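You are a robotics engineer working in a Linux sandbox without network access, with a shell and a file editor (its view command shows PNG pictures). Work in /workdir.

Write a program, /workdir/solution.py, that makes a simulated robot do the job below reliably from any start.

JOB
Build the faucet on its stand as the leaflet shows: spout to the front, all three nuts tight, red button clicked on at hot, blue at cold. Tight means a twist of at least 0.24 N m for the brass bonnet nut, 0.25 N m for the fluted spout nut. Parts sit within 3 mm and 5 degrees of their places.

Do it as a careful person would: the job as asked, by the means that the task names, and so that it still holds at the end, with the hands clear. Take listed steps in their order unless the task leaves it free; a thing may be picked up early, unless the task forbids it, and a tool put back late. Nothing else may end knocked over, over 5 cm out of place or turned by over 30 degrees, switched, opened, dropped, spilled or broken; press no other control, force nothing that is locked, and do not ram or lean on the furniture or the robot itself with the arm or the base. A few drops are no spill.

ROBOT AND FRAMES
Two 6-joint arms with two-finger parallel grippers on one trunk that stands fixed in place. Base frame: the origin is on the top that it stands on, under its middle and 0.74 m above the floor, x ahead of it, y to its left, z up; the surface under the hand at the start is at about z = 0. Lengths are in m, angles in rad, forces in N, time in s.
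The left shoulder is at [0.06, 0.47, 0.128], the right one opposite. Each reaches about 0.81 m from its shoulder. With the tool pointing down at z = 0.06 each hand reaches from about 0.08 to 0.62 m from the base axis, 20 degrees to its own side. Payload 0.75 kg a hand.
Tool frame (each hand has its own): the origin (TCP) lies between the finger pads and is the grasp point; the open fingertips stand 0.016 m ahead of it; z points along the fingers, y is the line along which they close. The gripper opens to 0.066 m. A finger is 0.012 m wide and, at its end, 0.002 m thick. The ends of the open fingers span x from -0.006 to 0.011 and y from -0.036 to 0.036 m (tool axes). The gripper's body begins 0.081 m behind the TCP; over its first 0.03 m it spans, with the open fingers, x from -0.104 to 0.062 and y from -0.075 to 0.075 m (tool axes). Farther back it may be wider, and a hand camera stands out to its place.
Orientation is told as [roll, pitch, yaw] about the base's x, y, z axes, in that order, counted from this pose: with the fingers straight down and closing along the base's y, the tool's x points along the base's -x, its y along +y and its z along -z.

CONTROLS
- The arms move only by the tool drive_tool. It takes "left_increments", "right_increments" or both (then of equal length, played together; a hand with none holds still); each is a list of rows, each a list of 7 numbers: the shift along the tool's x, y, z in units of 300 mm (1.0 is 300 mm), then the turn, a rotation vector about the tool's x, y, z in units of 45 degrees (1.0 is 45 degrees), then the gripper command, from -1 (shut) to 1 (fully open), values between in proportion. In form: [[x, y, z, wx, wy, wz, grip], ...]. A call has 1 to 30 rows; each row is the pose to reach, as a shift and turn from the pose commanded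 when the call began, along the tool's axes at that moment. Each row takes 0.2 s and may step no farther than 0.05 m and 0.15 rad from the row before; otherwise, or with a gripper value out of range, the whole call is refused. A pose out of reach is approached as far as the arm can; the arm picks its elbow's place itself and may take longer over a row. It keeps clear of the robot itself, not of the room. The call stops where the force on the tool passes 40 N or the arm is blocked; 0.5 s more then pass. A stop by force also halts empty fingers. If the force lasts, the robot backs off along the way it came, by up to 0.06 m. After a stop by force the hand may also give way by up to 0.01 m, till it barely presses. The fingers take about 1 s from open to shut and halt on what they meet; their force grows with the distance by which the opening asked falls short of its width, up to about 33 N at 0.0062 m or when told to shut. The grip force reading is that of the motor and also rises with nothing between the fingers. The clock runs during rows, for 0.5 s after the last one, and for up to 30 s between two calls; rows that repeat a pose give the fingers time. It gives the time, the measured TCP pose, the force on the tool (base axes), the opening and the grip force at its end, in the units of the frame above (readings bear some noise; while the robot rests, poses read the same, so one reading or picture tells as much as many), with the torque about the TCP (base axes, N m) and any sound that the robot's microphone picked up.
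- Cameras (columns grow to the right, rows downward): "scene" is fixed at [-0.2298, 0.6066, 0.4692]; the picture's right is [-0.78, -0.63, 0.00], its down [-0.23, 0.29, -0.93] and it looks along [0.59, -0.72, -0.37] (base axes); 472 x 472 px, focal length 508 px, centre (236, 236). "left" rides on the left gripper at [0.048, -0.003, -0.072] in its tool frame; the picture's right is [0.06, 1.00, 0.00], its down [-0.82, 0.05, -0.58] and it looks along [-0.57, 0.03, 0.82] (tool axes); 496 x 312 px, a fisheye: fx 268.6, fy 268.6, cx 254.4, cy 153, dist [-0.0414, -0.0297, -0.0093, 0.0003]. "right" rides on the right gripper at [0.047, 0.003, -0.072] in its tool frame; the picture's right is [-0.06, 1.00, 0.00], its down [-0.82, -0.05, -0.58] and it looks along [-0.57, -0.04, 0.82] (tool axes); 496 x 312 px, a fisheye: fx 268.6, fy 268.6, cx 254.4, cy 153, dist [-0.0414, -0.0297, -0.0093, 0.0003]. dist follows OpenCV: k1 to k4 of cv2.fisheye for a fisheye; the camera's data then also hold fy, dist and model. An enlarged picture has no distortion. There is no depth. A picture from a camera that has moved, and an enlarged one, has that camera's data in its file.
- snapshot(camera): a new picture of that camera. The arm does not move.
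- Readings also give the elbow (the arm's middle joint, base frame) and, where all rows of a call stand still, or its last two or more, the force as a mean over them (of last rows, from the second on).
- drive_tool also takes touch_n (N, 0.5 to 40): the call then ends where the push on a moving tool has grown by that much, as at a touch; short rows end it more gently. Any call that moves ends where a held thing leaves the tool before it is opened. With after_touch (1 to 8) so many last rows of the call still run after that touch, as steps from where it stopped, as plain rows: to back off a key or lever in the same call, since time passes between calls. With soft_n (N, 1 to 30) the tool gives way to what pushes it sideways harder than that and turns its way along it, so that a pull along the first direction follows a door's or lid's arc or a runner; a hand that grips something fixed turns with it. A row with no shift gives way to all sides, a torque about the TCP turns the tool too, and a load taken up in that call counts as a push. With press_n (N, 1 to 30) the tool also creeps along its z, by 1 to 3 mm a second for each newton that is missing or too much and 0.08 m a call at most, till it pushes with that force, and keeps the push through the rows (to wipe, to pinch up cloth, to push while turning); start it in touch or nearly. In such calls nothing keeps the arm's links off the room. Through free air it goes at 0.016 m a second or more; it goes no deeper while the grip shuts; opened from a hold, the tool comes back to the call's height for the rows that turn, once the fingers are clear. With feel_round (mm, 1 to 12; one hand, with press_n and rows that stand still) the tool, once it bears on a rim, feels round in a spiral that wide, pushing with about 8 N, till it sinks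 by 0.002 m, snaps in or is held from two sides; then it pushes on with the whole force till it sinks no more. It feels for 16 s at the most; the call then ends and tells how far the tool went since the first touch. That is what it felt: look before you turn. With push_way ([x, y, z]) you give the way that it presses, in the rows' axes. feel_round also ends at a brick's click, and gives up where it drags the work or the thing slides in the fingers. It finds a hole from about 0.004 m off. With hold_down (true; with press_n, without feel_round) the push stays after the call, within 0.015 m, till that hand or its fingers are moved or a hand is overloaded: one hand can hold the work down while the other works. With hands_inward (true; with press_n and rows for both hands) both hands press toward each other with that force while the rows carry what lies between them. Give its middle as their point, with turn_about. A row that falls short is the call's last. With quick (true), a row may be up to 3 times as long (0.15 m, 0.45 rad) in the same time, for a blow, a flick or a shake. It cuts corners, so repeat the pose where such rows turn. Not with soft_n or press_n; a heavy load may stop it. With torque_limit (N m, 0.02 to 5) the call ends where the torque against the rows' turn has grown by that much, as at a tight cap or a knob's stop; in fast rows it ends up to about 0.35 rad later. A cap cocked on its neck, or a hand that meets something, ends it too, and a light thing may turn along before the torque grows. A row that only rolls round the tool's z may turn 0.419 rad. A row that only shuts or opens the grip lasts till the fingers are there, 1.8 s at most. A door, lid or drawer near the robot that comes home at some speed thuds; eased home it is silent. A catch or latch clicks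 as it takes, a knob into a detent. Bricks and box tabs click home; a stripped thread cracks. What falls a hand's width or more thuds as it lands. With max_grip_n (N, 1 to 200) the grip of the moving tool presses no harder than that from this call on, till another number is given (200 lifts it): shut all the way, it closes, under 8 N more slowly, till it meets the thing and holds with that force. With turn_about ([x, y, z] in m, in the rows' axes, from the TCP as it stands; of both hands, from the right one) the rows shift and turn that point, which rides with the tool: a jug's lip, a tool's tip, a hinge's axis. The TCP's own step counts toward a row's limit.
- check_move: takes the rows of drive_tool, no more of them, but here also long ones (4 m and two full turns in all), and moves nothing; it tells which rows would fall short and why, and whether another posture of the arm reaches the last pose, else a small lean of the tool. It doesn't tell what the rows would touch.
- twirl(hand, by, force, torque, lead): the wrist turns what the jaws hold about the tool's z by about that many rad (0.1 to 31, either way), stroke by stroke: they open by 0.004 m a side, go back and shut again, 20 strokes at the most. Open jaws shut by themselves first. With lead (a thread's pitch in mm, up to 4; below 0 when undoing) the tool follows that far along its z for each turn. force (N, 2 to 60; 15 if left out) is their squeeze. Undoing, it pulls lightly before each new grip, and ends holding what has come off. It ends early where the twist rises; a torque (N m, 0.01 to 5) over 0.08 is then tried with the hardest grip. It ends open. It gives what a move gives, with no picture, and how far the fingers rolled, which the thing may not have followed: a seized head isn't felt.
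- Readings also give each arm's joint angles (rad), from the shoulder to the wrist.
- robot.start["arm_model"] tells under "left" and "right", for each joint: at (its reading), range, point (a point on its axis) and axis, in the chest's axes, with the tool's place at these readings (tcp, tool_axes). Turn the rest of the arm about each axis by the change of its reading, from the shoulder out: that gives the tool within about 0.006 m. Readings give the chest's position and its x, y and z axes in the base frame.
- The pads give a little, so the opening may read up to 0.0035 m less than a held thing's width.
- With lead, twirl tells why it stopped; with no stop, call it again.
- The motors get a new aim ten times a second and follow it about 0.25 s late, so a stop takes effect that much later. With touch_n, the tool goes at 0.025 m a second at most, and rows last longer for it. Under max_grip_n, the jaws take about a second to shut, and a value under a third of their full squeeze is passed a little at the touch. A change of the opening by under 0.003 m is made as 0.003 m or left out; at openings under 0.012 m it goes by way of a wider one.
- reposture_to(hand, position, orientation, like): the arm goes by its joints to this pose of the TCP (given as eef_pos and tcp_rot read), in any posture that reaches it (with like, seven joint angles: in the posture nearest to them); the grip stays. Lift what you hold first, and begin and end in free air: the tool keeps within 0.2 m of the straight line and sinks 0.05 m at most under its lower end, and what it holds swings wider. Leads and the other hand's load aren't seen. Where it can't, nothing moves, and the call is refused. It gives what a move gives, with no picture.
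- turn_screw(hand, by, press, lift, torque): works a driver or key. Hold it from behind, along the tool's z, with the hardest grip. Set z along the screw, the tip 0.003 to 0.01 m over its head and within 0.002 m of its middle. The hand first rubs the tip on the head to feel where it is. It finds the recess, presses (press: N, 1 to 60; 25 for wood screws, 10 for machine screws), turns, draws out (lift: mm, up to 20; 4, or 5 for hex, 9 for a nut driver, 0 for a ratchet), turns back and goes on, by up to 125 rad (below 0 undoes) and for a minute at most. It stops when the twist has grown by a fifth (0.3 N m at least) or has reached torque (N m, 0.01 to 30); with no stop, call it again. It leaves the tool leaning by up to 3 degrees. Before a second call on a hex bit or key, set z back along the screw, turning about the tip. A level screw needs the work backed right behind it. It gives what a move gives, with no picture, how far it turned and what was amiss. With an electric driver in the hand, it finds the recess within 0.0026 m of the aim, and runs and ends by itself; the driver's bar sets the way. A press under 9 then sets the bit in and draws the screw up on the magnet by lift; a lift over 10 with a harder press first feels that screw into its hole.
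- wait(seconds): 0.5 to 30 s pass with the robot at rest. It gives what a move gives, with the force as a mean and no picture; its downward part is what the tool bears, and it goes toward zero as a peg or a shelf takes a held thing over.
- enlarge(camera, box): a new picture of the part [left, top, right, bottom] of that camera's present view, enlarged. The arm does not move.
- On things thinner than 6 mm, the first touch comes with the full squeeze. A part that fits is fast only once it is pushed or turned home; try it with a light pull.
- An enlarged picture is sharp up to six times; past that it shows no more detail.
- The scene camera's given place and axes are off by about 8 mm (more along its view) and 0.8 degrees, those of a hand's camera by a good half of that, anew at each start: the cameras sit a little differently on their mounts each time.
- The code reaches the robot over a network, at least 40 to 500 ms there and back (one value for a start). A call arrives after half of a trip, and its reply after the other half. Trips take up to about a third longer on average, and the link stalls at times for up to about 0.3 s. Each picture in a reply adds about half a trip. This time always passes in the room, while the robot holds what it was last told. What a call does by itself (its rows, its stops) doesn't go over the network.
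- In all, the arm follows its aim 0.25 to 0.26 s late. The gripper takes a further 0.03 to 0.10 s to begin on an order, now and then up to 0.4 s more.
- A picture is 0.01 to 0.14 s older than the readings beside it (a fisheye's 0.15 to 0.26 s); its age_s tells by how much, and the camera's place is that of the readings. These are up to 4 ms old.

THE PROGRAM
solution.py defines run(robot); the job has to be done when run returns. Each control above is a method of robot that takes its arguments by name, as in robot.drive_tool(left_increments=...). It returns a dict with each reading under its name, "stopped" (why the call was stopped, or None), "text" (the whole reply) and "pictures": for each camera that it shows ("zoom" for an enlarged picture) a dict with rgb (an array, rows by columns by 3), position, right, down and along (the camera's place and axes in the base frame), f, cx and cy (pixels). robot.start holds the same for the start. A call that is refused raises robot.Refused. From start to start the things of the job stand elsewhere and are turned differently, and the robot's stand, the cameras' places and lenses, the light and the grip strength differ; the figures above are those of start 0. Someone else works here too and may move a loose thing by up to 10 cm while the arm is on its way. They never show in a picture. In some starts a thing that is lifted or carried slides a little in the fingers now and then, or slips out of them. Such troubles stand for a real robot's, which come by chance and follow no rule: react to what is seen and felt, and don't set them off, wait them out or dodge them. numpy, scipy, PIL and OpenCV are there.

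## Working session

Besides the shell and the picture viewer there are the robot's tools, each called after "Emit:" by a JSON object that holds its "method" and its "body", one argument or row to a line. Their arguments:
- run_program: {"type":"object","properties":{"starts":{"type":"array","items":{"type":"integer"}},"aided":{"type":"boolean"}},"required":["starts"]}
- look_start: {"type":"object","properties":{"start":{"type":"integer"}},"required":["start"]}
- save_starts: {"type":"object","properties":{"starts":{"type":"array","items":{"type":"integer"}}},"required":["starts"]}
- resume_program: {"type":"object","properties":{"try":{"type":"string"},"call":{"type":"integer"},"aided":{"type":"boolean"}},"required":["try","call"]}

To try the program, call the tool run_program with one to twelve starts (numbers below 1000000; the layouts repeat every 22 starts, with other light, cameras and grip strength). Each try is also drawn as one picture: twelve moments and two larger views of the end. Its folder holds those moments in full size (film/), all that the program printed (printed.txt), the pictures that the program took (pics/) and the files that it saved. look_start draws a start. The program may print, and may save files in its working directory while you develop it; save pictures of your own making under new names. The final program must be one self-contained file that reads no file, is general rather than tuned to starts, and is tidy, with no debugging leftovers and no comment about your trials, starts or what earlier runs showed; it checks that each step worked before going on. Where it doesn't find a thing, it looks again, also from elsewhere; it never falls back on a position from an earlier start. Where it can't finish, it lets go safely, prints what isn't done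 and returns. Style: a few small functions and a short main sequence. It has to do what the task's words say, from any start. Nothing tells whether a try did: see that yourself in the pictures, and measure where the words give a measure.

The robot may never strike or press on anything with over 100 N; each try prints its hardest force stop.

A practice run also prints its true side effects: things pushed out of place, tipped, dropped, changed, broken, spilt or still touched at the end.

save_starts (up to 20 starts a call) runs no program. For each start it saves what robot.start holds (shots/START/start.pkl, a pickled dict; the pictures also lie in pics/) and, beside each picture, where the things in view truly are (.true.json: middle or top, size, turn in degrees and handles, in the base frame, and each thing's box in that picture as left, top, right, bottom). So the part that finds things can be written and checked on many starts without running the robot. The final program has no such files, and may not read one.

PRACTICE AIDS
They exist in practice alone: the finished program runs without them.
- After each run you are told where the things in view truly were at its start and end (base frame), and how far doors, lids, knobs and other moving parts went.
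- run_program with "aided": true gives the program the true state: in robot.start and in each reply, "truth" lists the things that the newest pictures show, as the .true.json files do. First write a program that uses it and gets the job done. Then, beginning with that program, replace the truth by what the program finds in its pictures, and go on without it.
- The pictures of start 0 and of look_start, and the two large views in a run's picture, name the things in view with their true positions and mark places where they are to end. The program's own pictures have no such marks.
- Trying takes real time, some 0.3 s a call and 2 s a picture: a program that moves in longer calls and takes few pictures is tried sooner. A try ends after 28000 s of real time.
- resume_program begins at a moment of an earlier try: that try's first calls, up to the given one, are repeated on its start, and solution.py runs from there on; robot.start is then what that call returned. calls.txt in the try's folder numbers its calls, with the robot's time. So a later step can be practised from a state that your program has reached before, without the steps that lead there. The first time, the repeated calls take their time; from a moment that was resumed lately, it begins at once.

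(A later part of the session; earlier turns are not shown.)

```bash
cd /workdir && cat src/e_scene.py src/f_bench.py
```

```text
# ---------------------------------------------------------------- the bench

CELL = 2 * MM
XS, YS = np.arange(-0.26, 0.3, CELL), np.arange(-0.52, 0.52, CELL)
X, Y = np.meshgrid(XS, YS, indexing='ij')
ON_BOARD, ON_STAND = ((x0 < X) & (X < x1) & (y0 < Y) & (Y < y1) for x0, x1, y0, y1 in (BOARD, STAND))
FLOOR = np.where(ON_STAND, STAND_TOP, ON_BOARD * BOARD_TOP)
KERBS = cv2.dilate(FLOOR, np.ones((3, 3), np.uint8))
LEAFLET = np.maximum(X - BOARD[1] - 3 * MM, 0) * 1.75 * (abs(Y) < 0.27)
POSTS = np.vstack([shape.cloud + [0, y, STAND_TOP] for shape, y in ((SIDE_POST, HOT), (MIDDLE_POST, MIDDLE), (SIDE_POST, COLD))])
BARE = [((-52, 38, -60), (-26, 65, 25)), ((-9, -12, -50), (10, 12, 30))]


def cells(points):
    return tuple(np.clip(((points[..., k] - ticks[0]) / CELL + 0.5).astype(int), 0, len(ticks) - 1) for k, ticks in enumerate((XS, YS)))


def swollen(image, radius):
    size = 2 * round(radius / CELL) + 1
    return cv2.dilate(image.astype(np.float32), cv2.getStructuringElement(cv2.MORPH_ELLIPSE, (size, size)))


def relief(points):
    """A height map of points."""
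    heights = np.zeros(X.shape)
    np.maximum.at(heights, cells(points), points[:, 2])
    return cv2.morphologyEx(heights, cv2.MORPH_CLOSE, np.ones((3, 3), np.uint8))


def tones(view):
    """The picture's colours against that of the board."""
    rgb, shown = overhead(view, np.arange(*BOARD[:2], 8 * MM), np.arange(*BOARD[2:], 8 * MM), BOARD_TOP)
    wood = rgb[shown & (rgb[..., 0] > 1.3 * rgb[..., 2])]
    ratio = (cv2.GaussianBlur(view.rgb, None, 0.7) + 5) / (np.median(wood, 0) + 5 if len(wood) else 150)
    return (np.log(ratio) @ [[100, 0, 0], [-100, -100, 100], [0, 100, 0]]).astype(np.float32)


def coloured(tone, colour):
    return np.any([cv2.inRange(tone, low, high) for low, high in colour], 0)


class Survey:
    """Several wide views of the bench, searched together."""

    def __init__(self, views):
        self.views, self.tones = views, [tones(view) for view in views]
        self.near = [np.hypot(X - view.eye[0], Y - view.eye[1]) < 0.34 for view in views]

    def gathered(self, images, heights):
        """For each cell: the sum of the views' images at that height over it, and how many views show it."""
        total = np.zeros((*X.shape, 2))
        for view, near, image in zip(self.views, self.near, images):
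            pixels = view.pixels(np.c_[X[near], Y[near], heights[near]])
            x, y = np.clip(pixels + 0.5, 0, np.array(image.shape[::-1]) - 1).astype(int).T
            total[near] += np.c_[image[y, x], np.ones(len(x))] * view.clear[y, x, None]
        return total[..., 0], total[..., 1]

    def candidates(self, kind, rests, free):
        """The likeliest ways for the kind to rest, each with the cells where the colours allow it."""
        images, shares, options = [coloured(tone, kind.colour) for tone in self.tones], {}, []
        for rest in rests:
            share = 0
            for x, y, z in np.round(placed(rest, kind.spots * MM) / [CELL, CELL, 4 * MM]).astype(int):
                if z not in shares:
                    votes, voters = self.gathered(images, FLOOR + z * 4 * MM)
                    votes = (votes / (voters + 0.3)).astype(np.float32)
                    shares[z] = free * (votes - cv2.blur(votes, (45, 45)) / 3)
                share = share + np.roll(shares[z], (-x, -y), (0, 1)) / len(kind.spots)
            options.append(((share * free).max(), rest, np.flatnonzero(free & (share > 0.3))))
        return [(rest, chosen) for _, rest, chosen in sorted(options, key=lambda option: -option[0])[:60] if len(chosen)]

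    def clarity(self, shape, rest, feet):
        """How clearly the views show the shape's outline, for each of these places of its foot."""
        total, axes = np.zeros((2, len(feet))), rest[:3, :3]
        tiles = np.floor(feet[:, :2] / 0.07) @ [1, 100]
        for tile in np.unique(tiles):
            chosen = np.flatnonzero(tiles == tile)
            middle = feet[chosen].mean(0)
            for view, near in zip(self.views, self.near):
                if near[cells(middle)] and view.shows(view.pixels(feet[chosen] + 10 * MM * UP)).any():
                    points, along = rough_outline(shape, tuple(np.round(5 * unit(view.eye - middle) @ axes)))
                    total[:, chosen] += view.agreement(points @ axes.T, along @ axes.T, feet[chosen], 1.2 * MM)
        return total[0] / (total[1] + 0.5)

    def find(self, kind, rests, count, free):
        """Up to count parts of a kind; the cells that they take up are struck from free."""
        sightings, parts = [], []
        for rest, chosen in self.candidates(kind, rests, free & ~(ON_STAND & (len(rests) > 100))):
            feet = np.c_[X.flat[chosen], Y.flat[chosen], FLOOR.flat[chosen]] + rest[:3, 3]
            clarity = self.clarity(kind.shape, rest, feet)
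            sightings += [(clarity[k], pose(feet[k], rest[:3, :3])) for k in np.flatnonzero(clarity > kind.clarity)]
        for clarity, place in sorted(sightings, key=lambda sighting: -sighting[0]):
            if len(parts) <= count and free[cells(placed(place, kind.spots * MM))].all():  #D
                log('   found', kind.name, '%.2f' % clarity, brief(place), 'SPARE' if len(parts) == count else '')  #D
                if len(parts) == count: break  #D
            if len(parts) < count and free[cells(placed(place, kind.spots * MM))].all():
                parts.append(Part(kind, settled(kind.shape, place)))
                free &= ~footprint(parts[-1], 4 * MM)
        return parts

    def clutter(self):
        """A height map of all that shows on the board, such as holders, and of bulky things beside it."""
        edges, voters = self.gathered([np.hypot(*view.grain(1.0)[..., :2].T).T for view in self.views], FLOOR + 8 * MM)
        low = cv2.medianBlur((edges > 0.3 * (voters + 1)).astype(np.uint8), 3) > 0
        low &= swollen(~ON_BOARD | ON_STAND, 8 * MM) == 0
        heights = (BOARD_TOP + 16 * MM) * (swollen(swollen(low, 4 * MM) == 0, 8 * MM) == 0)
        bare, solid = [coloured(tone, BARE) for tone in self.tones], ~ON_BOARD & (LEAFLET == 0)
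        for height in (40 * MM, 60 * MM, 80 * MM):
            votes, voters = self.gathered(bare, np.full(X.shape, height))
            solid &= (votes == 0) & (voters > 1)
            heights[swollen(swollen(~solid, 14 * MM) == 0, 14 * MM) > 0] = height
        return heights


def settled(shape, place):
    """The pose that a part takes where it lies across the edge of the board."""
    points = placed(place, shape.cloud)
    floor = FLOOR[cells(points)]
    if np.ptp(floor) != BOARD_TOP:
        return place
    levers = np.c_[np.ones(len(points)), points[:, :2] - place[:2, 3]]
    rise, along_x, along_y = linprog(levers.mean(0), -levers, points[:, 2] - floor, bounds=(None, None)).x
    return nudged(place, np.array([0, 0, rise, along_y, -along_x, 0])) if np.hypot(along_x, along_y) > 0.05 else place


def footprint(part, margin):
    """The cells that a part covers, with its holes and a margin."""
    covered = cv2.morphologyEx(relief(part.cloud() + UP), cv2.MORPH_CLOSE, cv2.getStructuringElement(cv2.MORPH_ELLIPSE, (17, 17)))
    return swollen(covered, margin) > 0


class Room:
    """Tells how far points keep from a height map."""

    def __init__(self, heights):
        self.layers = np.array([swollen(heights, margin * MM) for margin in range(0, 13, 2)])

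    def clearance(self, points):
        """In mm, up to 12; below 0 where they hit."""
        return 2 * (self.layers[(slice(None), *cells(points))] < points[:, 2]).all(1).sum() - 2

    def lift(self, points):
        """How far the points must rise to pass over everything near them."""
        return (self.layers[-1][cells(points)] - points[:, 2]).max()


class Bench:
    """The two hands, and what they know of the things on the bench."""

    def __init__(self, robot):
        self.hands = Hand(robot, 'right'), Hand(robot, 'left')
        self.loose, self.fitted, self.clutter = [], [], np.zeros(X.shape)
        self.busy = None

    def heights(self, without=None):
        clouds = [part.cloud() for part in self.loose + self.fitted if part is not without]
        return np.maximum.reduce([FLOOR, LEAFLET, relief(np.vstack([POSTS, *clouds]))])

    def top(self, place):
        """The height of a post with what is on it."""
        return self.heights()[np.hypot(X - place[0, 3], Y - place[1, 3]) < 15 * MM].max()

    def rooms(self, part):
        """What surely, and what may be in the way of the fingers that handle a part."""
        heights = self.heights(without=part) * (swollen(relief(POSTS), 10 * MM) == 0)
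        return Room(heights), Room(np.maximum(heights, self.clutter * ~footprint(part, 6 * MM)))

    def nearest_hand(self, place):
        return min(self.hands, key=lambda hand: np.linalg.norm(place[:3, 3] - hand.shoulder))

    def park(self):
        if self.busy:
            self.travel(self.busy, pose([-0.05, 0.39 * self.busy.outward, 0.26], pointing(-0.5 * self.busy.outward)))
        self.busy = None

    def travel(self, hand, goal):
        """Takes a hand to a pose, over whatever lies between and with the other hand out of the way."""
        if self.busy is not hand:
            self.park()
        self.busy, origin, goal = hand, hand.tool, hand.within_reach(goal)
        end, stretch = hand.angles_for(goal), gap(origin, goal)[:3]
        if end is None:
            raise Trouble('a place is out of reach')
        room = Room(np.maximum(np.maximum(self.heights(), self.clutter), 85 * MM))
        body = np.vstack([gripper(hand.opening), *([hand.load.cloud()] if hand.load else [])])
        shares = np.linspace(0, 1, 2 + int(max(np.linalg.norm(stretch) / 0.025, abs(end - hand.angles).max() / 0.1)))
        way = [pose(origin[:3, 3] + share * stretch, hand.true_forward(hand.angles + share * (end - hand.angles))[0][:3, :3])
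               for share in shares]
        lifts = np.array([max(room.lift(placed(tool, body)), 0) + 12 * MM for tool in way])
        lifts = (lifts - abs(shares[:, None] - shares) * np.linalg.norm(stretch[:2])).max(1)
        way = [*map(raised, way, lifts), *(raised(goal, height * MM) for height in (12, 8, 5, 2.5, 0))]
        hand.move(*map(hand.within_reach, way))

    def look_from(self, hand, x, y, z, inward, lean=0):
        """A located view from the hand's own side of the bench, or None."""
        hand.opening = OPEN
        self.travel(hand, pose([x, y * hand.outward, z], pointing(-inward * hand.outward, lean)))
        return hand.locate()


# ---------------------------------------------------------------- getting to know the bench

def find_stand(bench):
    right, left = bench.hands
    left.move(pose([0.22, 0.33, 0.27], pointing(-0.5)))
    for x, y, yaw in ((0.33, -0.15, 0), (0.25, -0.1, 0), (0.3, -0.2, 0.5), (0.3, -0.05, -0.5)):
        right.move(pose([x, y, 0.28], pointing(yaw)))
        kit = find_kit(right.picture([20, 0, 490, 200]))
        if kit is not None:
            right.kit = left.kit = kit
            return
    raise Trouble('the stand is nowhere to be seen')


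def calibrate(bench):
    """Lets each hand learn its errors from the kit, and where its fingertips are."""
    base = np.zeros(4)
    for hand in bench.hands:
        hand.errors[14:18], sightings = base, []
        views = [bench.look_from(hand, 0, *where) for where in ((0.2, 0.22, 0), (0.2, 0.22, 0.7), (0.28, 0.2, 1.5), (0.2, 0.17, 0.3, 0.35))]
        for where in ((0.28, 0.14, 0.5), (0.25, 0.16, -0.5), (0.25, 0.14, 1, 0.3), (0.22, 0.14, 0), (0.3, 0.17, 0.2)):
            if sum(share > 0.75 for share, _ in sightings) < 2:
                views.append(bench.look_from(hand, 0, *where))
                sightings.append(hand.find_fingertips())
        share, hand.seat = max(sightings, key=lambda sighting: sighting[0])
        if share < 0.5 or sum(view is not None for view in views) < 3:
            raise Trouble(f'the {hand.side} hand cannot find its bearings')
        base = hand.errors[14:18]


VIEWPOINTS = ((0, 0.17, 0, 0), (0.03, 0.17, 1.2, 0.2), (0.02, 0.27, 1.57, 0), (0.02, 0.38, 1.57, 0), (0.08, 0.28, 0, 0.1),
              (-0.02, 0.27, -0.3, 0), (-0.12, 0.24, 0, 0))


def survey(bench, wanted):
    """Finds the parts that are still to be fitted; it looks again from elsewhere while the wanted kind is missing."""
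    views = []
    for back, out in ((0, 0), (-0.07, -0.06), (0.03, 0.06)):
        for hand in sorted(bench.hands, key=lambda hand: hand is not bench.busy):
            views += [bench.look_from(hand, x + back, y + out, 0.19, inward, lean) for x, y, inward, lean in VIEWPOINTS]
        for view in filter(None, views[-14:]): keep(view, 'wide')  #D
        seen, bench.loose = Survey([view for view in views if view]), []
        free = (LEAFLET == 0) & (swollen(relief(POSTS), 2 * MM) == 0)
        for kind in KINDS:
            missing = kind.count - sum(part.kind is kind for part in bench.fitted)
            for rests in (kind.rests, kind.falls):
                parts = seen.find(kind, rests, missing, free) if missing and rests else []
                bench.loose += parts
                missing -= len(parts)
        bench.clutter = seen.clutter()
        if any(part.kind is wanted for part in bench.loose):
            return
    raise Trouble(f'no {wanted.name} is to be seen')


# ---------------------------------------------------------------- planning

STEEP = (45, -45, 52, -52, 60, -60, 67, -67)


@dataclass
class Carry:
    """A way to take a part to a goal; hold is the tool's pose in the part's frame."""
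    hand: Hand
    part: Part
    grip: Grip
    hold: np.ndarray
    goal: np.ndarray


def effort(hand, tool, above, opening, rooms):
    """How awkward it is for a hand to come down by so much to a pose; infinite where it cannot."""
    arm = hand.arm(raised(tool, above))
    stretch = np.linalg.norm(arm)
    if stretch > 0.592:
        return np.inf
    points = np.vstack([placed(tool, gripper(opening)), placed(raised(tool, above / 2), gripper(OPEN))])
    sure, likely = (room.clearance(points) for room in rooms)
    roll, lean = wrapped(bearing(-tool[:, 0]) - bearing(arm)), np.pi - tilt(tool)
    costs = np.array([(12 - sure) / 4, (12 - likely) / 8, max(stretch - 0.56, 0) / 0.015, roll / 1.3])
    return costs @ costs + lean / 0.12 if sure >= 0 else np.inf


def holds(part, grip):
    """Each way for the fingers to take the part where it lies, with how far the floor keeps them up."""
    for pitch in STEEP if tilt(part.place) > 1 else grip.pitches:
        for spin in grip.spins:
            tool = part.place @ grip.tool(spin, pitch)
            tips = placed(tool, gripper(grip.approach * MM)[:30])
            lift = max((KERBS[cells(tips)] + 0.8 * MM - tips[:, 2]).max(), 0)
            if abs(tool[2, 1]) < 0.25 and lift < 7 * MM:
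                yield invert(part.place) @ raised(tool, lift), lift


def plan(bench, part, grip, goals, above):
    """The least awkward way to bring a part down by so much to one of the goals (each with a cost), or None."""
    rooms = bench.rooms(part)
    takes = [(effort(hand, part.place @ hold, 55 * MM, grip.approach * MM, rooms) + lift / (2 * MM), hand, hold)
             for hold, lift in holds(part, grip) for hand in bench.hands]
    least, best = np.inf, None
    for take, hand, hold in sorted(takes, key=lambda option: option[0]):
        for extra, goal in goals:
            if take + extra >= least:
                break
            total = take + extra + effort(hand, raised(goal @ hold, 2 * MM), above, grip.release * MM, rooms)
            if total < least and all(hand.angles_for(place @ hold) is not None for place in (part.place, goal)):
                least, best = total, Carry(hand, part, grip, hold, goal)
    if best: log('  plan', part.kind.name, best.hand.side, '%.1f' % least, brieft(part.place @ best.hold), '->', brieft(best.goal @ best.hold))  #D
    return best


def come_over(bench, part, grip):
    """Brings the handiest hand over a part on its post; gives that hand and its pose in the part's frame."""
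    rooms = bench.rooms(part)
    options = [(effort(hand, part.place @ hold, 25 * MM, grip.approach * MM, rooms)
                + (np.linalg.norm(gap(hand.tool, part.place @ hold)[3:]) if hand is bench.busy else 4), hand, hold)
               for hold, _ in holds(part, grip) for hand in bench.hands]
    _, hand, hold = min(options, key=lambda option: option[0])
    tool, hand.opening = part.place @ hold, OPEN * 0.6
    bench.travel(hand, raised(tool, max(bench.top(part.place) + 26 * MM - tool[2, 3], 25 * MM)))
    hand.locate()
    hand.jaws(grip.approach * MM)
    hand.move(hand.within_reach(raised(tool, hand.above(tool) - 5 * MM)), pace=2 * MM)
    return hand, hold


def free_places(bench, part, seat):
    """Where a part can be laid down, each place with what it costs to take it to its seat from there."""
    taken = (np.maximum(bench.heights(), bench.clutter) > FLOOR) | ON_STAND
    barred = (swollen(taken, 22 * MM) > 0) | (swollen(FLOOR, 12 * MM) + swollen(-FLOOR, 12 * MM) > 0)
    kind, hand, rooms, places = part.kind, bench.nearest_hand(seat), bench.rooms(part), []
    for spot in lattice(0.3, 0.015, BACK, LEFT):
        if -0.18 < spot[0] < 0.15 and not barred[cells(spot)]:
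            cost = None
            for rest in rests(range(0, 360, 30), kind.droop, kind.droop / 3):
                goal = raised(pose(spot), FLOOR[cells(spot)]) @ rest
                if not barred[cells(placed(goal, kind.shape.cloud[::15]))].any():
                    if cost is None or not kind.shape.round:
                        cost = min(effort(hand, goal @ kind.grip.tool(spin, 0), 55 * MM, kind.grip.approach * MM, rooms)
                                   for spin in kind.grip.spins[::3 if kind.shape.round else 1])
                    places.append((cost + np.linalg.norm(gap(goal, seat)[:2]) / 0.04, goal))
    return sorted(places, key=lambda place: place[0])
```

```bash
cd /workdir && cat src/g_skills.py src/h_steps.py
```

```text
# ---------------------------------------------------------------- taking and laying down

def sight(hand, part, place, shifts, swing):
    """A part's pose and how clearly it shows, from a close look; it may be shifted, and its far end swung round."""
    shape = part.kind.shape
    view = hand.close_up(placed(place, shape.cloud))
    turns = np.zeros((1, 3)) if shape.round and tilt(place) < 1 else lattice(swing / shape.size, MM / shape.size, UP)
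    found, clarity = match(view, shape, place, shifts, turns)
    tag = ('held ' if hand.load else 'pre ' if shifts[:, 0].any() else 'set ') + part.kind.name  #D
    log('  ', tag, keep_fit(view, tag, shape, found), brief(found), 'moved', mm(gap(place, found)), 'c %.2f' % clarity, truth(hand.robot, tag, found))  #D
    return found, clarity / part.kind.clarity


def take_hold(hand, part, grip, hold):
    """Brings the open fingers down round a part and grips it."""
    tool, inside = part.place @ hold, grip.shut > grip.approach
    if inside:
        hand.move(raised(tool, 2 * MM), pace=4 * MM)
        sink(hand, raised(tool, -4 * MM), 4)
        part.place = raised(part.place, hand.above(tool) + grip.low * MM)
        tool = part.place @ hold
    for _ in range(8 if inside else 3):
        hand.move(tool, pace=4 * MM)
        if inside: log('    level', mm(gap(tool, hand.tool))[:3])  #D
        if abs(hand.above(tool)) < 0.4 * MM or not inside and hand.above(tool) < 0.8 * MM:
            break
    log('   reach', mm(gap(tool, hand.tool)), hand.force)  #D
    if hand.above(tool) > 2.5 * MM:
        raise Trouble(f'something keeps the fingers from the {part.kind.name}')
    hand.jaws(grip.shut * MM)
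    log('   shut', mm(gap(tool, hand.tool))[:3], 'w %.1f' % (hand.width / MM), 'f', hand.reply[hand.side + '_grasp_force'])  #D
    hand.grip, hand.load = grip, Part(part.kind, invert(hand.tool) @ part.place)
    hand.load.place[1, 3] = invert(hold)[1, 3]
    check_grip(hand)


def check_grip(hand):
    if not hand.holding():
        raise Trouble(f'the {hand.load.kind.name} is not in the fingers')


def pick_up(bench, carry):
    hand, part, grip = carry.hand, carry.part, carry.grip
    hand.opening, tool = OPEN, part.place @ carry.hold
    above = min(part.cloud()[:, 2].max() - tool[2, 3] + 30 * MM, 55 * MM)
    bench.travel(hand, raised(tool, above))
    hand.locate()
    part.place, clarity = sight(hand, part, part.place, lattice(6 * MM, 0.5 * MM, BACK, LEFT), 6 * MM)
    if clarity < 0.6:
        raise Trouble(f'the {part.kind.name} is not where it was')
    hand.jaws(grip.approach * MM)
    hand.move(raised(part.place @ carry.hold, above - 8 * MM), pace=3 * MM)
    take_hold(hand, part, grip, carry.hold)
    bench.loose.remove(part)
    hand.rise(15 * MM, pace=MM)
    log('   lifted w %.1f' % (hand.width / MM))  #D
    hand.rise(25 * MM)


def let_go(hand):
    """Opens the fingers and draws them up; returns the part."""
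    part, hand.load = Part(hand.load.kind, hand.tool @ hand.load.place), None
    hand.follow([hand.angles], 0)
    hand.jaws(hand.grip.release * MM)
    hand.rise(20 * MM)
    return part


def lay_down(bench, hand, goal):
    tool = goal @ invert(hand.load.place)
    bench.travel(hand, raised(tool, 12 * MM))
    sink(hand, tool, 4)
    check_grip(hand)
    part = let_go(hand)
    log('   laid', brief(part.place))  #D
    part.place = pose([*part.place[:2, 3], goal[2, 3]], goal[:3, :3])
    bench.loose.append(part)
    return part


def free_hand(bench):
    """After a mishap: lays down what the hand still holds, else opens it, and draws it up."""
    hand = bench.busy
    if hand.load and hand.holding():
        part, hold = Part(hand.load.kind, hand.tool @ hand.load.place), invert(hand.load.place)
        rooms, places = bench.rooms(part), free_places(bench, part, part.place)[:400]
        _, goal = min(places, key=lambda place: place[0] + effort(hand, place[1] @ hold, 30 * MM, hand.grip.release * MM, rooms))
        hand.rise(np.clip(bench.top(part.place) + 5 * MM - part.place[2, 3], 5 * MM, 90 * MM))
        lay_down(bench, hand, goal)
    elif hand.load:
        let_go(hand)
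    else:
        hand.jaws(min(hand.width + 8 * MM, OPEN))
        hand.rise(30 * MM)


# ---------------------------------------------------------------- fitting by touch

TIGHT = 0.45  # N m at the wrist's motor: what the nuts need, the joint's friction and a margin


def sink(hand, aim, most):
    """Lowers the hand to just past aim, or until a push of most newtons moves it no farther."""
    push, snaps, step = 0, hand.snaps, 3 * MM
    trace = []  #D
    while push <= most and hand.above(aim) > -2 * MM and hand.snaps == snaps:
        height = hand.above(aim)
        angles = hand.path([raised(aim, height - step)], 1)[-1]
        order = angles + hand.lead(angles, hand.downward(), push)
        if not hand.send([(hand.order + order) / 2, order]):
            hand.check_stop()
            break
        sunk = height - hand.above(aim)
        trace.append('%.1f/%.0f' % (hand.above(aim) / MM, hand.force[2]))  #D
        push = max(0, push + 4 * (sunk < step / 2) - 2 * (sunk > 1.5 * step))
        if hand.force[2] > 32 and sunk < 0.6 * MM:
            break
    log('   sink', most, ' '.join(trace if len(trace) < 9 else trace[:3] + ['..'] + trace[-5:]), mm(gap(aim, hand.tool))[:2], hand.force[:2])  #D


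def wiggle(hand, aim, radius):
    """Presses lightly and feels round in a circle, with a slight twist."""
    centre = raised(aim, hand.above(aim) - MM)
    steps = [size * radius * np.array([np.cos(angle), np.sin(angle), 0, 0, 0, 10 * np.sin(2 * angle)])
             for angle, size in zip(np.arange(12) * np.pi / 4, [0.5, *[1] * 9, 0.5, 0])]
    if not hand.follow(hand.path([nudged(centre, step) for step in steps], 1), 5, hand.downward()):
        hand.check_stop()
    log('   wiggle %.1f' % (radius / MM), mm(gap(aim, hand.tool))[:3])  #D


def lower(hand, aim, push, slack):
    """Brings the held part down its post until the hand is at aim or within slack of it, feeling for the way where it is held up."""
    sink(hand, aim, 4)
    level, tries = hand.above(aim), 0
    while hand.above(aim) > (1.5 * MM if tries < 2 else slack):
        if tries == 4:
            raise Trouble(f'the {hand.load.kind.name} does not go on')
        tries += 1
        wiggle(hand, aim, (0.2 + tries) * MM)
        sink(hand, aim, push)
        if hand.above(aim) < level - 4 * MM:
            level, tries = hand.above(aim), 1


def press_on(bench, part, push, below):
    """Presses on a part's face until it gives no more; tells how far it stands above its place, down to so far below."""
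    hand, hold = come_over(bench, part, part.kind.face)
    aim = part.place @ hold
    sink(hand, raised(aim, -below), push)
    proud = hand.above(aim)
    hand.follow([hand.angles], 0)
    hand.opening = part.kind.face.release * MM
    hand.rise(15 * MM)
    log('   proud %.1f' % (proud / MM))  #D
    return proud


def screw_stroke(hand, rows):
    """Turns the held nut clockwise by two thirds of a turn, pressing lightly; tells whether it got tight on the way."""
    clockwise = -np.sign(hand.true_forward(hand.angles)[1][5, 5]) * np.eye(6)[5]
    order = hand.angles + hand.lead(hand.angles, hand.downward(), 2) * (clockwise == 0)
    for stretch in np.linspace(0, 240 * DEGREE, rows + 1)[1:].reshape(-1, 30):
        if not hand.send([order + clockwise * angle for angle in stretch], torque_limit=0.12):
            break
    else:
        log('   stroke', brieft(hand.tool), 'w %.1f Mz %.2f' % (hand.width / MM, hand.twist), hand.force)  #D
        return False
    order[5] = hand.angles[5]
    for _ in range(12):
        order = order + clockwise * 3 * DEGREE
        if not hand.send([order] * 2):
            raise Trouble('a nut jams')
        log('    creep', brieft(hand.tool), 'lag %.2f Mz %.2f w %.1f' % ((order - hand.angles) @ clockwise * STIFFNESS[5], hand.twist, hand.width / MM))  #D
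        if hand.twist > TIGHT:
            return True
    return False


def tighten(bench, part, seat):
    """Screws a nut down to the height seat, stroke by stroke."""
    hand, grip = bench.nearest_hand(part.place), part.kind.grip
    first = bearing(hand.arm(part.place)) + 135 * DEGREE
    position, flat = [*part.place[:2, 3], seat + grip.tool(0, 0)[2, 3] + 3 * MM], bearing(part.place[:, 0])
    hand.opening = grip.release * MM
    for stroke in range(12):
        tool = pose(position, pointing(first + wrapped(flat - first, 60 * DEGREE)))
        if stroke == 0:
            bench.travel(hand, raised(tool, 45 * MM))
            hand.locate()
        else:
            hand.follow([np.r_[hand.angles[:5], hand.angles_for(tool)[5]]], 0, quick=True)
        hand.move(tool, pace=5 * MM)
        hand.jaws(0)
        if not -3 < hand.width / MM - grip.width < 7:
            raise Trouble(f'the fingers missed the {part.kind.name}')
        tight, flat = screw_stroke(hand, 30 if stroke < 4 else 60), bearing(-hand.tool[:, 0])
        hand.follow([hand.angles], 0)
        hand.jaws(grip.release * MM)
        part.place = upright(*position[:2], seat if tight else part.place[2, 3], flat)
        if tight:
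            return hand.rise(20 * MM)
    raise Trouble(f'the {part.kind.name} does not get tight')


def square_up(bench, part, yaws):
    """Looks how a part is turned on its post, and turns it until it is near one of the yaws."""
    for _ in range(4):
        hand = bench.nearest_hand(part.place)
        hand.opening, middle = OPEN, part.cloud().mean(0)
        bench.travel(hand, upright(*middle[:2], 0.19 + part.kind.shape.size / 5, bearing(hand.arm(part.place))) @ pose([-0.03, 0, 0], pointing(0)))
        hand.locate()
        place, clarity = sight(hand, part, part.place, lattice(MM, 0.5 * MM, UP), 0.2 * part.kind.shape.size)
        if clarity < 0.6:
            raise Trouble(f'the {part.kind.name} does not show on its post')
        part.place = upright(*part.place[:3, 3], bearing(place[:, 0]))
        error = min((wrapped(bearing(place[:, 0]) - yaw * DEGREE) for yaw in yaws), key=abs)
        if abs(error) < min(3 * DEGREE, 3 * MM / part.kind.shape.size):
            return
        hand, hold = come_over(bench, part, part.kind.lever)
        take_hold(hand, part, part.kind.lever, hold)
        aim = goal = part.place @ upright(0, 0, 0, -error) @ invert(hand.load.place)
        for _ in range(4):
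            hand.move(aim, pace=2 * MM, press=0)
            aim = nudged(aim, 0.8 * gap(hand.tool, goal) * [1, 1, 0, 0, 0, 1])
            log('    swing', mm(gap(goal, hand.tool)), hand.force)  #D
        part.place = upright(*part.place[:3, 3], bearing(let_go(hand).place[:, 0]))
    raise Trouble(f'the {part.kind.name} cannot be set straight')


# ---------------------------------------------------------------- the leaflet's steps

@dataclass(frozen=True)
class Step:
    """A part goes on the post at y. Its foot is carried down to stop, or within slack of it, and pushed (N) to its seat;
    a nut is then screwed down by its thread (mm)."""
    kind: Kind
    y: float
    stop: float
    slack: float
    seat: float
    push: float = 4
    thread: float = 0
    yaws: tuple = tuple(range(0, 360, 15))

    def place(self, height, yaw=0):
        return upright(0, self.y, height * MM, yaw * DEGREE)


STEPS = (Step(deck_plate, MIDDLE, 42.5, 8, 42.5, yaws=(0, 180)),
         *(Step(cartridge, y, 58, 6, 52, push=32) for y in (COLD, HOT)),
         *(Step(gasket, y, 86, 15, 78.6, push=32) for y in (HOT, COLD)),
         *(Step(bonnet_nut, y, 70, 8, 70, thread=7) for y in (COLD, HOT)),
         Step(diverter, MIDDLE, 97, 8, 92),
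         Step(seal_ring, MIDDLE, 116.7, 1.5, 56),
         Step(spout, MIDDLE, 60, 8, 60, yaws=(180,)),
         Step(seal_ring, MIDDLE, 116.7, 1.5, 102),
         Step(spout_nut, MIDDLE, 112.3, 4, 112.3, thread=6.3),
         *(Step(dome, y, 56, 8, 56) for y in (COLD, HOT)),
         *(Step(handle, y, 94, 8, 94, push=12, yaws=(0, 90, 180, 270)) for y in (HOT, COLD)),
         Step(red_button, HOT, 115.3, 3.5, 114, push=32),
         Step(blue_button, COLD, 115.3, 3.5, 114, push=32))


def headroom(bench, step):
    """How far above its stop a part has to come in over the post."""
    return bench.top(step.place(0)) + (9 - step.stop) * MM


def fetch(bench, step):
    """Takes up a part for the step, by way of a free place where one grip or one hand will not do."""
    if not any(part.kind is step.kind for part in bench.loose):
        survey(bench, step.kind)
    kind, seat = step.kind, step.place(step.seat)
    part = min((part for part in bench.loose if part.kind is kind), key=lambda part: np.linalg.norm(gap(part.place, seat)[:2]))
    goals = [(0, step.place(step.stop, yaw)) for yaw in step.yaws]
    pegged = kind is seal_ring and part.place[2, 3] > FLOOR[cells(part.place[:3, 3])] + 4 * MM
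    askew = not kind.droop and 0.05 < tilt(part.place) < 1
    carry = None if pegged or askew else plan(bench, part, kind.grip, goals, headroom(bench, step))
    if carry is None:
        relay = plan(bench, part, kind.carry or kind.grip, free_places(bench, part, seat), 30 * MM)
        if relay:
            pick_up(bench, relay)
            carry = plan(bench, lay_down(bench, relay.hand, relay.goal), kind.grip, goals, headroom(bench, step))
    if carry is None:
        raise Trouble(f'the {kind.name} cannot be reached')
    pick_up(bench, carry)
    return carry


def put_on(bench, carry, step):
    """Sets the held part on its post; returns it as it was let go."""
    hand, above = carry.hand, headroom(bench, step)
    bench.travel(hand, raised(carry.goal, above) @ invert(hand.load.place))
    hand.locate()
    check_grip(hand)
    place, _ = sight(hand, hand.load, hand.tool @ hand.load.place, lattice(3 * MM, 0.5 * MM, BACK, LEFT), 6 * MM)
    hand.load.place = invert(hand.tool) @ place
    aim = carry.goal @ invert(hand.load.place)
    hand.move(raised(aim, above - 5 * MM), pace=2 * MM)
    log('   over', mm(gap(aim, hand.tool)), 'headroom %.0f' % (above / MM))  #D
    lower(hand, aim, step.push, step.slack * MM)
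    check_grip(hand)
    return let_go(hand)


def sits(bench, part, step):
    """Presses a part home; tells whether it is on its post at all."""
    for _ in range(2):
        proud = press_on(bench, part, step.push, step.thread * MM) / MM
        if proud < 2:
            return proud > -1.9 - step.thread
    raise Trouble(f'the {part.kind.name} does not go home')


def do_step(bench, step):
    """Fits one part; after a mishap it frees the hand, finds out where the part has got to, and goes on from there."""
    part, near_post = Part(step.kind, step.place(step.seat, step.yaws[0])), False
    for attempt in range(7):
        try:
            if attempt:
                free_hand(bench)
            if not (near_post and sits(bench, part, step)):
                bench.loose, near_post = [] if attempt else bench.loose, False
                carry, near_post = fetch(bench, step), True
                left = put_on(bench, carry, step).place
                part.place = step.place(step.seat, bearing(left[:, 0]) / DEGREE)
                if (step.stop > step.seat or abs(left[2, 3] - part.place[2, 3]) > 1.5 * MM) and not sits(bench, part, step):
                    raise Trouble(f'the {part.kind.name} is not on its post')
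            if step.thread:
                tighten(bench, part, (step.seat - step.thread) * MM)
            bench.fitted.append(part)
            return
        except Trouble as trouble:
            print(f'{trouble}; trying again')
            log('  TROUBLE', trouble)  #D
    raise Trouble(f'the {step.kind.name} could not be fitted')


def set_straight(bench, kind):
    for part, step in zip(bench.fitted, STEPS):
        if part.kind is kind:
            square_up(bench, part, step.yaws)


def run(robot):
    robot = Spy(robot)  #D
    bench = Bench(robot)
    find_stand(bench)
    calibrate(bench)
    for step in STEPS:
        checkpoint(bench, step)  #D
        do_step(bench, step)
        set_straight(bench, {spout_nut: spout, handle: handle}.get(step.kind))
    bench.park()
```

```bash
cd /workdir && cat dev.py mk.sh lg tr sh.sh rl; cat x1.py x5.py
```

```text
# ---- development aids
import pickle, time, os, resource
np.set_printoptions(precision=2, suppress=True, linewidth=200)
_LOG = open('dev.log', 'w') if __name__ != 'lib' else None
def log(*a):
    print(*a, file=_LOG, flush=True)
_N = [0]
def keep(view, tag, **kw):
    _N[0] += 1
    name = 'k%03d_%s' % (_N[0], tag.replace(' ', ''))
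    cv2.imwrite(name + '.png', view.rgb[..., ::-1].astype(np.uint8))
    pickle.dump(dict(f=view.f, centre=view.centre, camera=view.camera, clear=np.packbits(view.clear), **kw), open(name + '.pkl', 'wb'))
    return name
def mm(step):
    return np.r_[step[:3] * 1000, np.degrees(step[3:])].round(1)
def brief(p):
    return '(%.1f %.1f %.1f y%.0f t%.1f)' % (*p[:3, 3] * 1000, np.degrees(bearing(p[:, 0] if p[2, 2] > 0.5 else p[:, 2])), np.degrees(tilt(p)))
def brieft(p):
    return '(%.1f %.1f %.1f h%.0f l%.0f)' % (*p[:3, 3] * 1000, np.degrees(bearing(-p[:, 0])), 180 - np.degrees(tilt(p)))

class Spy:
    """Counts calls, logs texts."""
    def __init__(self, robot, n=0):
        self._r, self.n, self.start, self.Refused, self.truth, self.x0 = robot, n, robot.start, robot.Refused, robot.start.get('truth'), None
    def __getattr__(self, name):
        f = getattr(self._r, name)
        def call(**kw):
            r = f(**kw); self.n += 1
            if r.get('truth'): self.truth = r['truth']
            extra = [l for l in r['text'].split('\n') if not l.startswith(('time', 'left_', 'right_', 'chest', 'truth', 'stops so far', 'left joints allow', 'right joints allow')) and name != 'enlarge']
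            if extra: log('   #%d %s:' % (self.n, name), ' | '.join(extra)[:400])
            return r
        return call
def draw(view, shape, place):
    cam = invert(place) @ view.camera
    px = view.pixels(shape.outline(cam[:3, 3])[0], cam)
    im = np.ascontiguousarray(view.rgb.astype(np.uint8)[..., ::-1])
    for p in px[view.shows(px)]: cv2.circle(im, tuple(int(t) for t in np.round(p * 8)), 8, (0, 255, 0), -1, cv2.LINE_AA, 3)
    return im
def keep_fit(view, tag, shape, place, **kw):
    name = keep(view, tag, place=place, **kw); cv2.imwrite('o' + name[1:] + '.jpg', draw(view, shape, place)[::-1, ::-1]); return name[:4]

_NAMES = {'deck plate': 'plate', 'seal ring': 'seal ring', 'red button': 'red', 'blue button': 'blue', 'spout': 'swing', 'spout nut': 'spout nut', 'bonnet nut': 'bonnet'}
def truth(robot, tag, place):
    """The true pose of the nearest such thing, relative to place."""
    if not getattr(robot, 'truth', None): return ''
    name = tag.split(' ', 1)[1]
    things = robot.truth['things'] if isinstance(robot.truth, dict) else robot.truth
    for t in things:
        if 'plate' in t['name'] and robot.x0 is None: robot.x0 = 0.289 if t['centre'][0] < 0.46 else 0.389
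    if robot.x0 is None: return ''
    c = [t for t in things if _NAMES.get(name, name) in t['name']]
    if not c: return 'TRUE none'
    k = next(k for k in KINDS if k.name == name)
    mid = placed(place, (k.shape.cloud.min(0) + k.shape.cloud.max(0)) / 2)
    t = min(c, key=lambda t: np.linalg.norm(np.array(t['centre']) - [robot.x0, -0.08, 0] - mid))
    return 'TRUE d%s z%.0f y%.0f t%.0f' % (((np.array(t['centre']) - [robot.x0, -0.08, 0] - mid) * 1000).round(1), t['foot_top_z'][0] * 1000, t['yaw'] + 90, t['tilt'])

def checkpoint(bench, step):
    i = next(i for i, s in enumerate(STEPS) if s is step); robot = bench.hands[0].robot
    log('== STEP %d %s y=%.0f call %d t=%.0f %s cpu %.0f rss %.0f' % (i, step.kind.name, step.y * 1000, robot.n, max(h.reply['time'] for h in bench.hands), time.strftime('%H:%M:%S'), time.process_time(), resource.getrusage(0).ru_maxrss / 1024))
    parts = lambda ps: [(p.kind.name, p.place) for p in ps]
    hands = [{k: ({a: b for a, b in v.items() if a != 'pictures'} if k == 'reply' else v) for k, v in h.__dict__.items() if k not in ('robot', 'chain', 'grip')} for h in bench.hands]
    pickle.dump(dict(hands=hands, chains=[h.chain.__dict__ for h in bench.hands], loose=parts(bench.loose), fitted=parts(bench.fitted), clutter=bench.clutter.astype(np.float16), busy=bench.busy and bench.busy.side, n=robot.n, x0=robot.x0), open('cp%02d.pkl' % i, 'wb'))

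def restore(robot, path):
    d = pickle.load(open(path, 'rb')); robot = Spy(robot, d['n']); robot.x0 = d['x0']
    bench = Bench.__new__(Bench); hands = []
    for hd, cd in zip(d['hands'], d['chains']):
        h = Hand.__new__(Hand); h.__dict__.update(hd); h.grip = None; h.robot = robot; h.chain = Chain.__new__(Chain); h.chain.__dict__.update(cd); hands.append(h)
    kinds = {k.name: k for k in KINDS}
    bench.hands, bench.clutter = tuple(hands), d['clutter'].astype(float)
    bench.loose, bench.fitted = ([Part(kinds[n], p) for n, p in d[key]] for key in ('loose', 'fitted'))
    bench.busy = next((h for h in hands if h.side == d['busy']), None)
    return bench

_TRACE = open('trace.log', 'w') if __name__ != 'lib' else None
_RAW = open('raw.pkl', 'wb') if __name__ != 'lib' else None
def trace_call(h, batch):
    t = h.tool
    print('#%d %s rows %d' % (h.robot.n, h.side[0], len(batch)), brieft(t), 'F', h.force.round(0), 'w %.1f/%.1f' % (h.width / MM, h.opening / MM), 'lag', ((batch[-1] - h.angles) * 1000).round(0), 'bias', (h.bias * 1000).round(0), 'dq', ((h.angles - getattr(h, '_q', h.angles)) * 1000).round(0), file=_TRACE, flush=True)
    pickle.dump(dict(n=h.robot.n, side=h.side, before=getattr(h, '_q', h.angles), order0=h.order, batch=np.array(batch), angles=h.angles, force=h.force, bias=h.bias, load=h.load and h.load.kind.name, stopped=h.reply['stopped']), _RAW); _RAW.flush()
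    h._q = h.angles

def resume(path, first, last):
    def run(robot):
        bench = restore(robot, '/workdir/runs/%s/cp%02d.pkl' % (path, first))
        for step in STEPS[first:last + 1]:
            checkpoint(bench, step); do_step(bench, step)
            set_straight(bench, {spout_nut: spout, handle: handle}.get(step.kind))
        bench.park()
    return run

# surveys of parallel tries take turns, to keep within this machine's memory
import fcntl, ctypes
_init, _clutter = Survey.__init__, Survey.clutter
def _locked_init(self, views):
    self._lock = open('/tmp/survey%d.lock' % (os.getpid() % 2), 'w'); fcntl.flock(self._lock, fcntl.LOCK_EX); _init(self, views)
def _locked_clutter(self):
    out = _clutter(self)
    for v in self.views: v.grains.clear()
    self.tones = None; ctypes.CDLL('libc.so.6').malloc_trim(0); self._lock.close()
    return out
Survey.__init__, Survey.clutter = _locked_init, _locked_clutter
#!/bin/bash
# usage: mk.sh [experiment.py]   dev build;  mk.sh final  strips the lines marked #D
cd /workdir; cat src/[a-z]_*.py dev.py > lib.py
if [ "$1" = final ]; then cat src/[a-z]_*.py | grep -v '#D$' > solution.py; else cat lib.py "$@" > solution.py; fi; python3 -m py_compile solution.py
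#!/bin/bash
d=$(ls -d /workdir/runs/${1:-*}* | tail -1); echo $d; sed 's/  */ /g; s/\[ /[/g' $d/dev.log | cut -c1-${2:-220}
#!/bin/bash
# tr RUN from to
d=$(ls -d /workdir/runs/$1* | tail -1); awk -v a=$2 -v b=$3 '{n=substr($1,2)+0; if(n>=a&&n<=b)print}' $d/trace.log | sed 's/\. / /g; s/\.\]/]/g; s/  */ /g; s/\[ /[/g'
#!/bin/bash
# usage: sh.sh run cols scale  -> montage of the overlays and wide pictures of a run
cd /workdir; d=$(ls -d runs/$1* | tail -1)
python3 - "$d" "${2:-4}" "${3:-0.7}" "${4:-}" <<'P'
import sys,glob,os,re
from PIL import Image, ImageDraw
d,cols,s,pat=sys.argv[1],int(sys.argv[2]),float(sys.argv[3]),sys.argv[4]
ims=[]
for f in sorted(glob.glob(d+'/k*.png')):
    if pat and not re.search(pat,os.path.basename(f)): continue
    o=d+'/o'+os.path.basename(f)[1:-4]+'.jpg'
    m=Image.open(o) if os.path.exists(o) else Image.open(f).rotate(180)
    m=m.convert('RGB').resize((int(m.width*s),int(m.height*s)),Image.LANCZOS); ImageDraw.Draw(m).text((3,3),os.path.basename(f),fill=(255,255,0)); ims.append(m)
w=max(m.width for m in ims); h=max(m.height for m in ims); cols=min(cols,len(ims))
W=Image.new('RGB',(w*cols,h*((len(ims)+cols-1)//cols)))
for i,m in enumerate(ims): W.paste(m,(w*(i%cols),h*(i//cols)))
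W.save('v/a.png'); print(len(ims),'pictures')
P
#!/bin/bash
for d in /workdir/runs/$1*; do sed 's/  */ /g; s/\[ /[/g; s/array//g; s/\. / /g; s/\.\]/]/g' $d/dev.log | grep -vE "tips|locate|pre seal|held seal|level|sink|reach|laid|${2:-zzz}" | sed "s/drive_tool: stopped in//; s/(right hand).*left the tool.*/LEFT/" | tr '\n' '|' | sed 's/TRIAL/\nT/g' | cut -c1-${3:-420}; done

def run(robot):
    robot = Spy(robot); bench = Bench(robot); find_stand(bench); calibrate(bench)
    for i in (0, 7, 8, 9, 10, 11):
        checkpoint(bench, STEPS[i]); do_step(bench, STEPS[i])
        if i in (9, 11): square_up(bench, bench.fitted[3], (180,))
    checkpoint(bench, STEPS[12]); bench.park()

def true_ring(robot, near):
    things = robot.truth['things'] if isinstance(robot.truth, dict) else robot.truth
    c = [t for t in things if 'ring' in t['name']]
    if not c: return None
    t = min(c, key=lambda t: np.linalg.norm(np.array(t['centre']) - [robot.x0, -0.08, 0] - near))
    return ((np.array(t['centre']) - [robot.x0, -0.08, 0] - near) * 1000).round(1), 'z', t['foot_top_z'], 'size', t.get('size'), 'yaw', t['yaw'], 'tilt', t['tilt']


def approach(bench, hand, y, heading, low):
    part = Part(seal_ring, upright(0.151, y * MM, 0.02)); grip = replace(seal_ring.carry, low=low); hold = grip.tool(heading, 0)
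    hand.opening = OPEN; tool = part.place @ hold
    bench.travel(hand, raised(tool, 20 * MM)); hand.locate()
    part.place, clarity = sight(hand, part, part.place, lattice(4 * MM, 0.5 * MM, BACK, LEFT), 6 * MM)
    t = true_ring(hand.robot, part.place[:3, 3] + 2 * MM * UP)
    if t is None or abs(t[0]).max() > 3.5 or t[8] > 2: raise Trouble('not on the peg %s' % (t,))
    log('  yaw', t[6])
    hand.jaws(52 * MM); tool = part.place @ hold
    hand.move(raised(tool, 12 * MM), pace=3 * MM); hand.move(tool, pace=4 * MM); hand.move(tool, pace=4 * MM)
    return part, grip, hold, tool

def state(hand, tag, tool, at=None):
    t = ''
    if at is not None:
        keep(hand.close_up(placed(at, RING.cloud), 25 * MM), tag); t = true_ring(hand.robot, at[:3, 3] + 2 * MM * UP); t = t and (t[0], t[6], t[8])
    log('  ', tag, mm(gap(tool, hand.tool))[:3], 'w %.1f' % (hand.width / MM), 'f', hand.reply['right_grasp_force'], t)


def scan(bench, hand, y, heading, widths):
    log('TRIAL scan', heading)
    part, grip, hold, tool = approach(bench, hand, y, heading, -3)
    for _ in range(4):
        if np.linalg.norm(gap(tool, hand.tool)[:2]) < 0.5 * MM: break
        hand.move(tool, pace=4 * MM)
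    log('  at', mm(gap(tool, hand.tool))[:3])
    for w in widths:
        hand.opening = 43.5 * MM; hand.send([hand.order]); hand.opening = w * MM; fs = []
        for _ in range(3):
            hand.send([hand.order]); fs.append(hand.reply['right_grasp_force'])
        log('%.1f: %.1f' % (w, hand.width / MM), *fs)
    hand.jaws(50 * MM); hand.rise(15 * MM)

def tiny(bench, hand, y, heading, widths):
    for w in widths:
        log('TRIAL tiny', heading, w)
        part, grip, hold, tool = approach(bench, hand, y, heading, -3)
        for _ in range(4):
            if np.linalg.norm(gap(tool, hand.tool)[:2]) < 0.5 * MM: break
            hand.move(tool, pace=4 * MM)
        hand.jaws(w * MM); state(hand, 'shut', tool)
        hand.follow(hand.path([raised(hand.tool, 10 * MM)], MM), 0); state(hand, 'up', tool, part.place)
        hand.send([hand.order] * 15); state(hand, 'later', tool, part.place)
        if true_ring(hand.robot, part.place[:3, 3] + 2 * MM * UP)[0][2] > hand.above(tool) / MM - 4:
            hand.move(raised(tool, 8 * MM), pace=MM); hand.follow(hand.path([raised(tool, 2 * MM)], MM), 0)
        hand.jaws(50 * MM); hand.rise(15 * MM)

def run(robot):
    k = int(os.getcwd().split('start')[-1]) - 100
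    robot = Spy(robot); bench = Bench(robot); find_stand(bench)
    robot.x0 = 0.289 if bench.hands[0].kit[0, 3] < 0.34 else 0.389
    bench.hands = bench.hands[:1]; calibrate(bench); hand = bench.hands[0]
    bench.clutter = ON_BOARD * 0.09
    jobs = [(-245, scan, 90, np.arange(39.6, 37.7, -0.2)), (-315, scan, 75, np.arange(38.4, 36.5, -0.2)),
            (-245, tiny, 90, (39, 38.7, 38.4, 38.1, 37.8)), (-315, tiny, 75, (37.6, 37.3, 37, 36.7, 36.4))]
    for y, job, *args in jobs:
        try: job(bench, hand, y, *args)
        except Trouble as t:
            log('TROUBLE', t); hand.load = None; hand.jaws(50 * MM); hand.rise(30 * MM)
```

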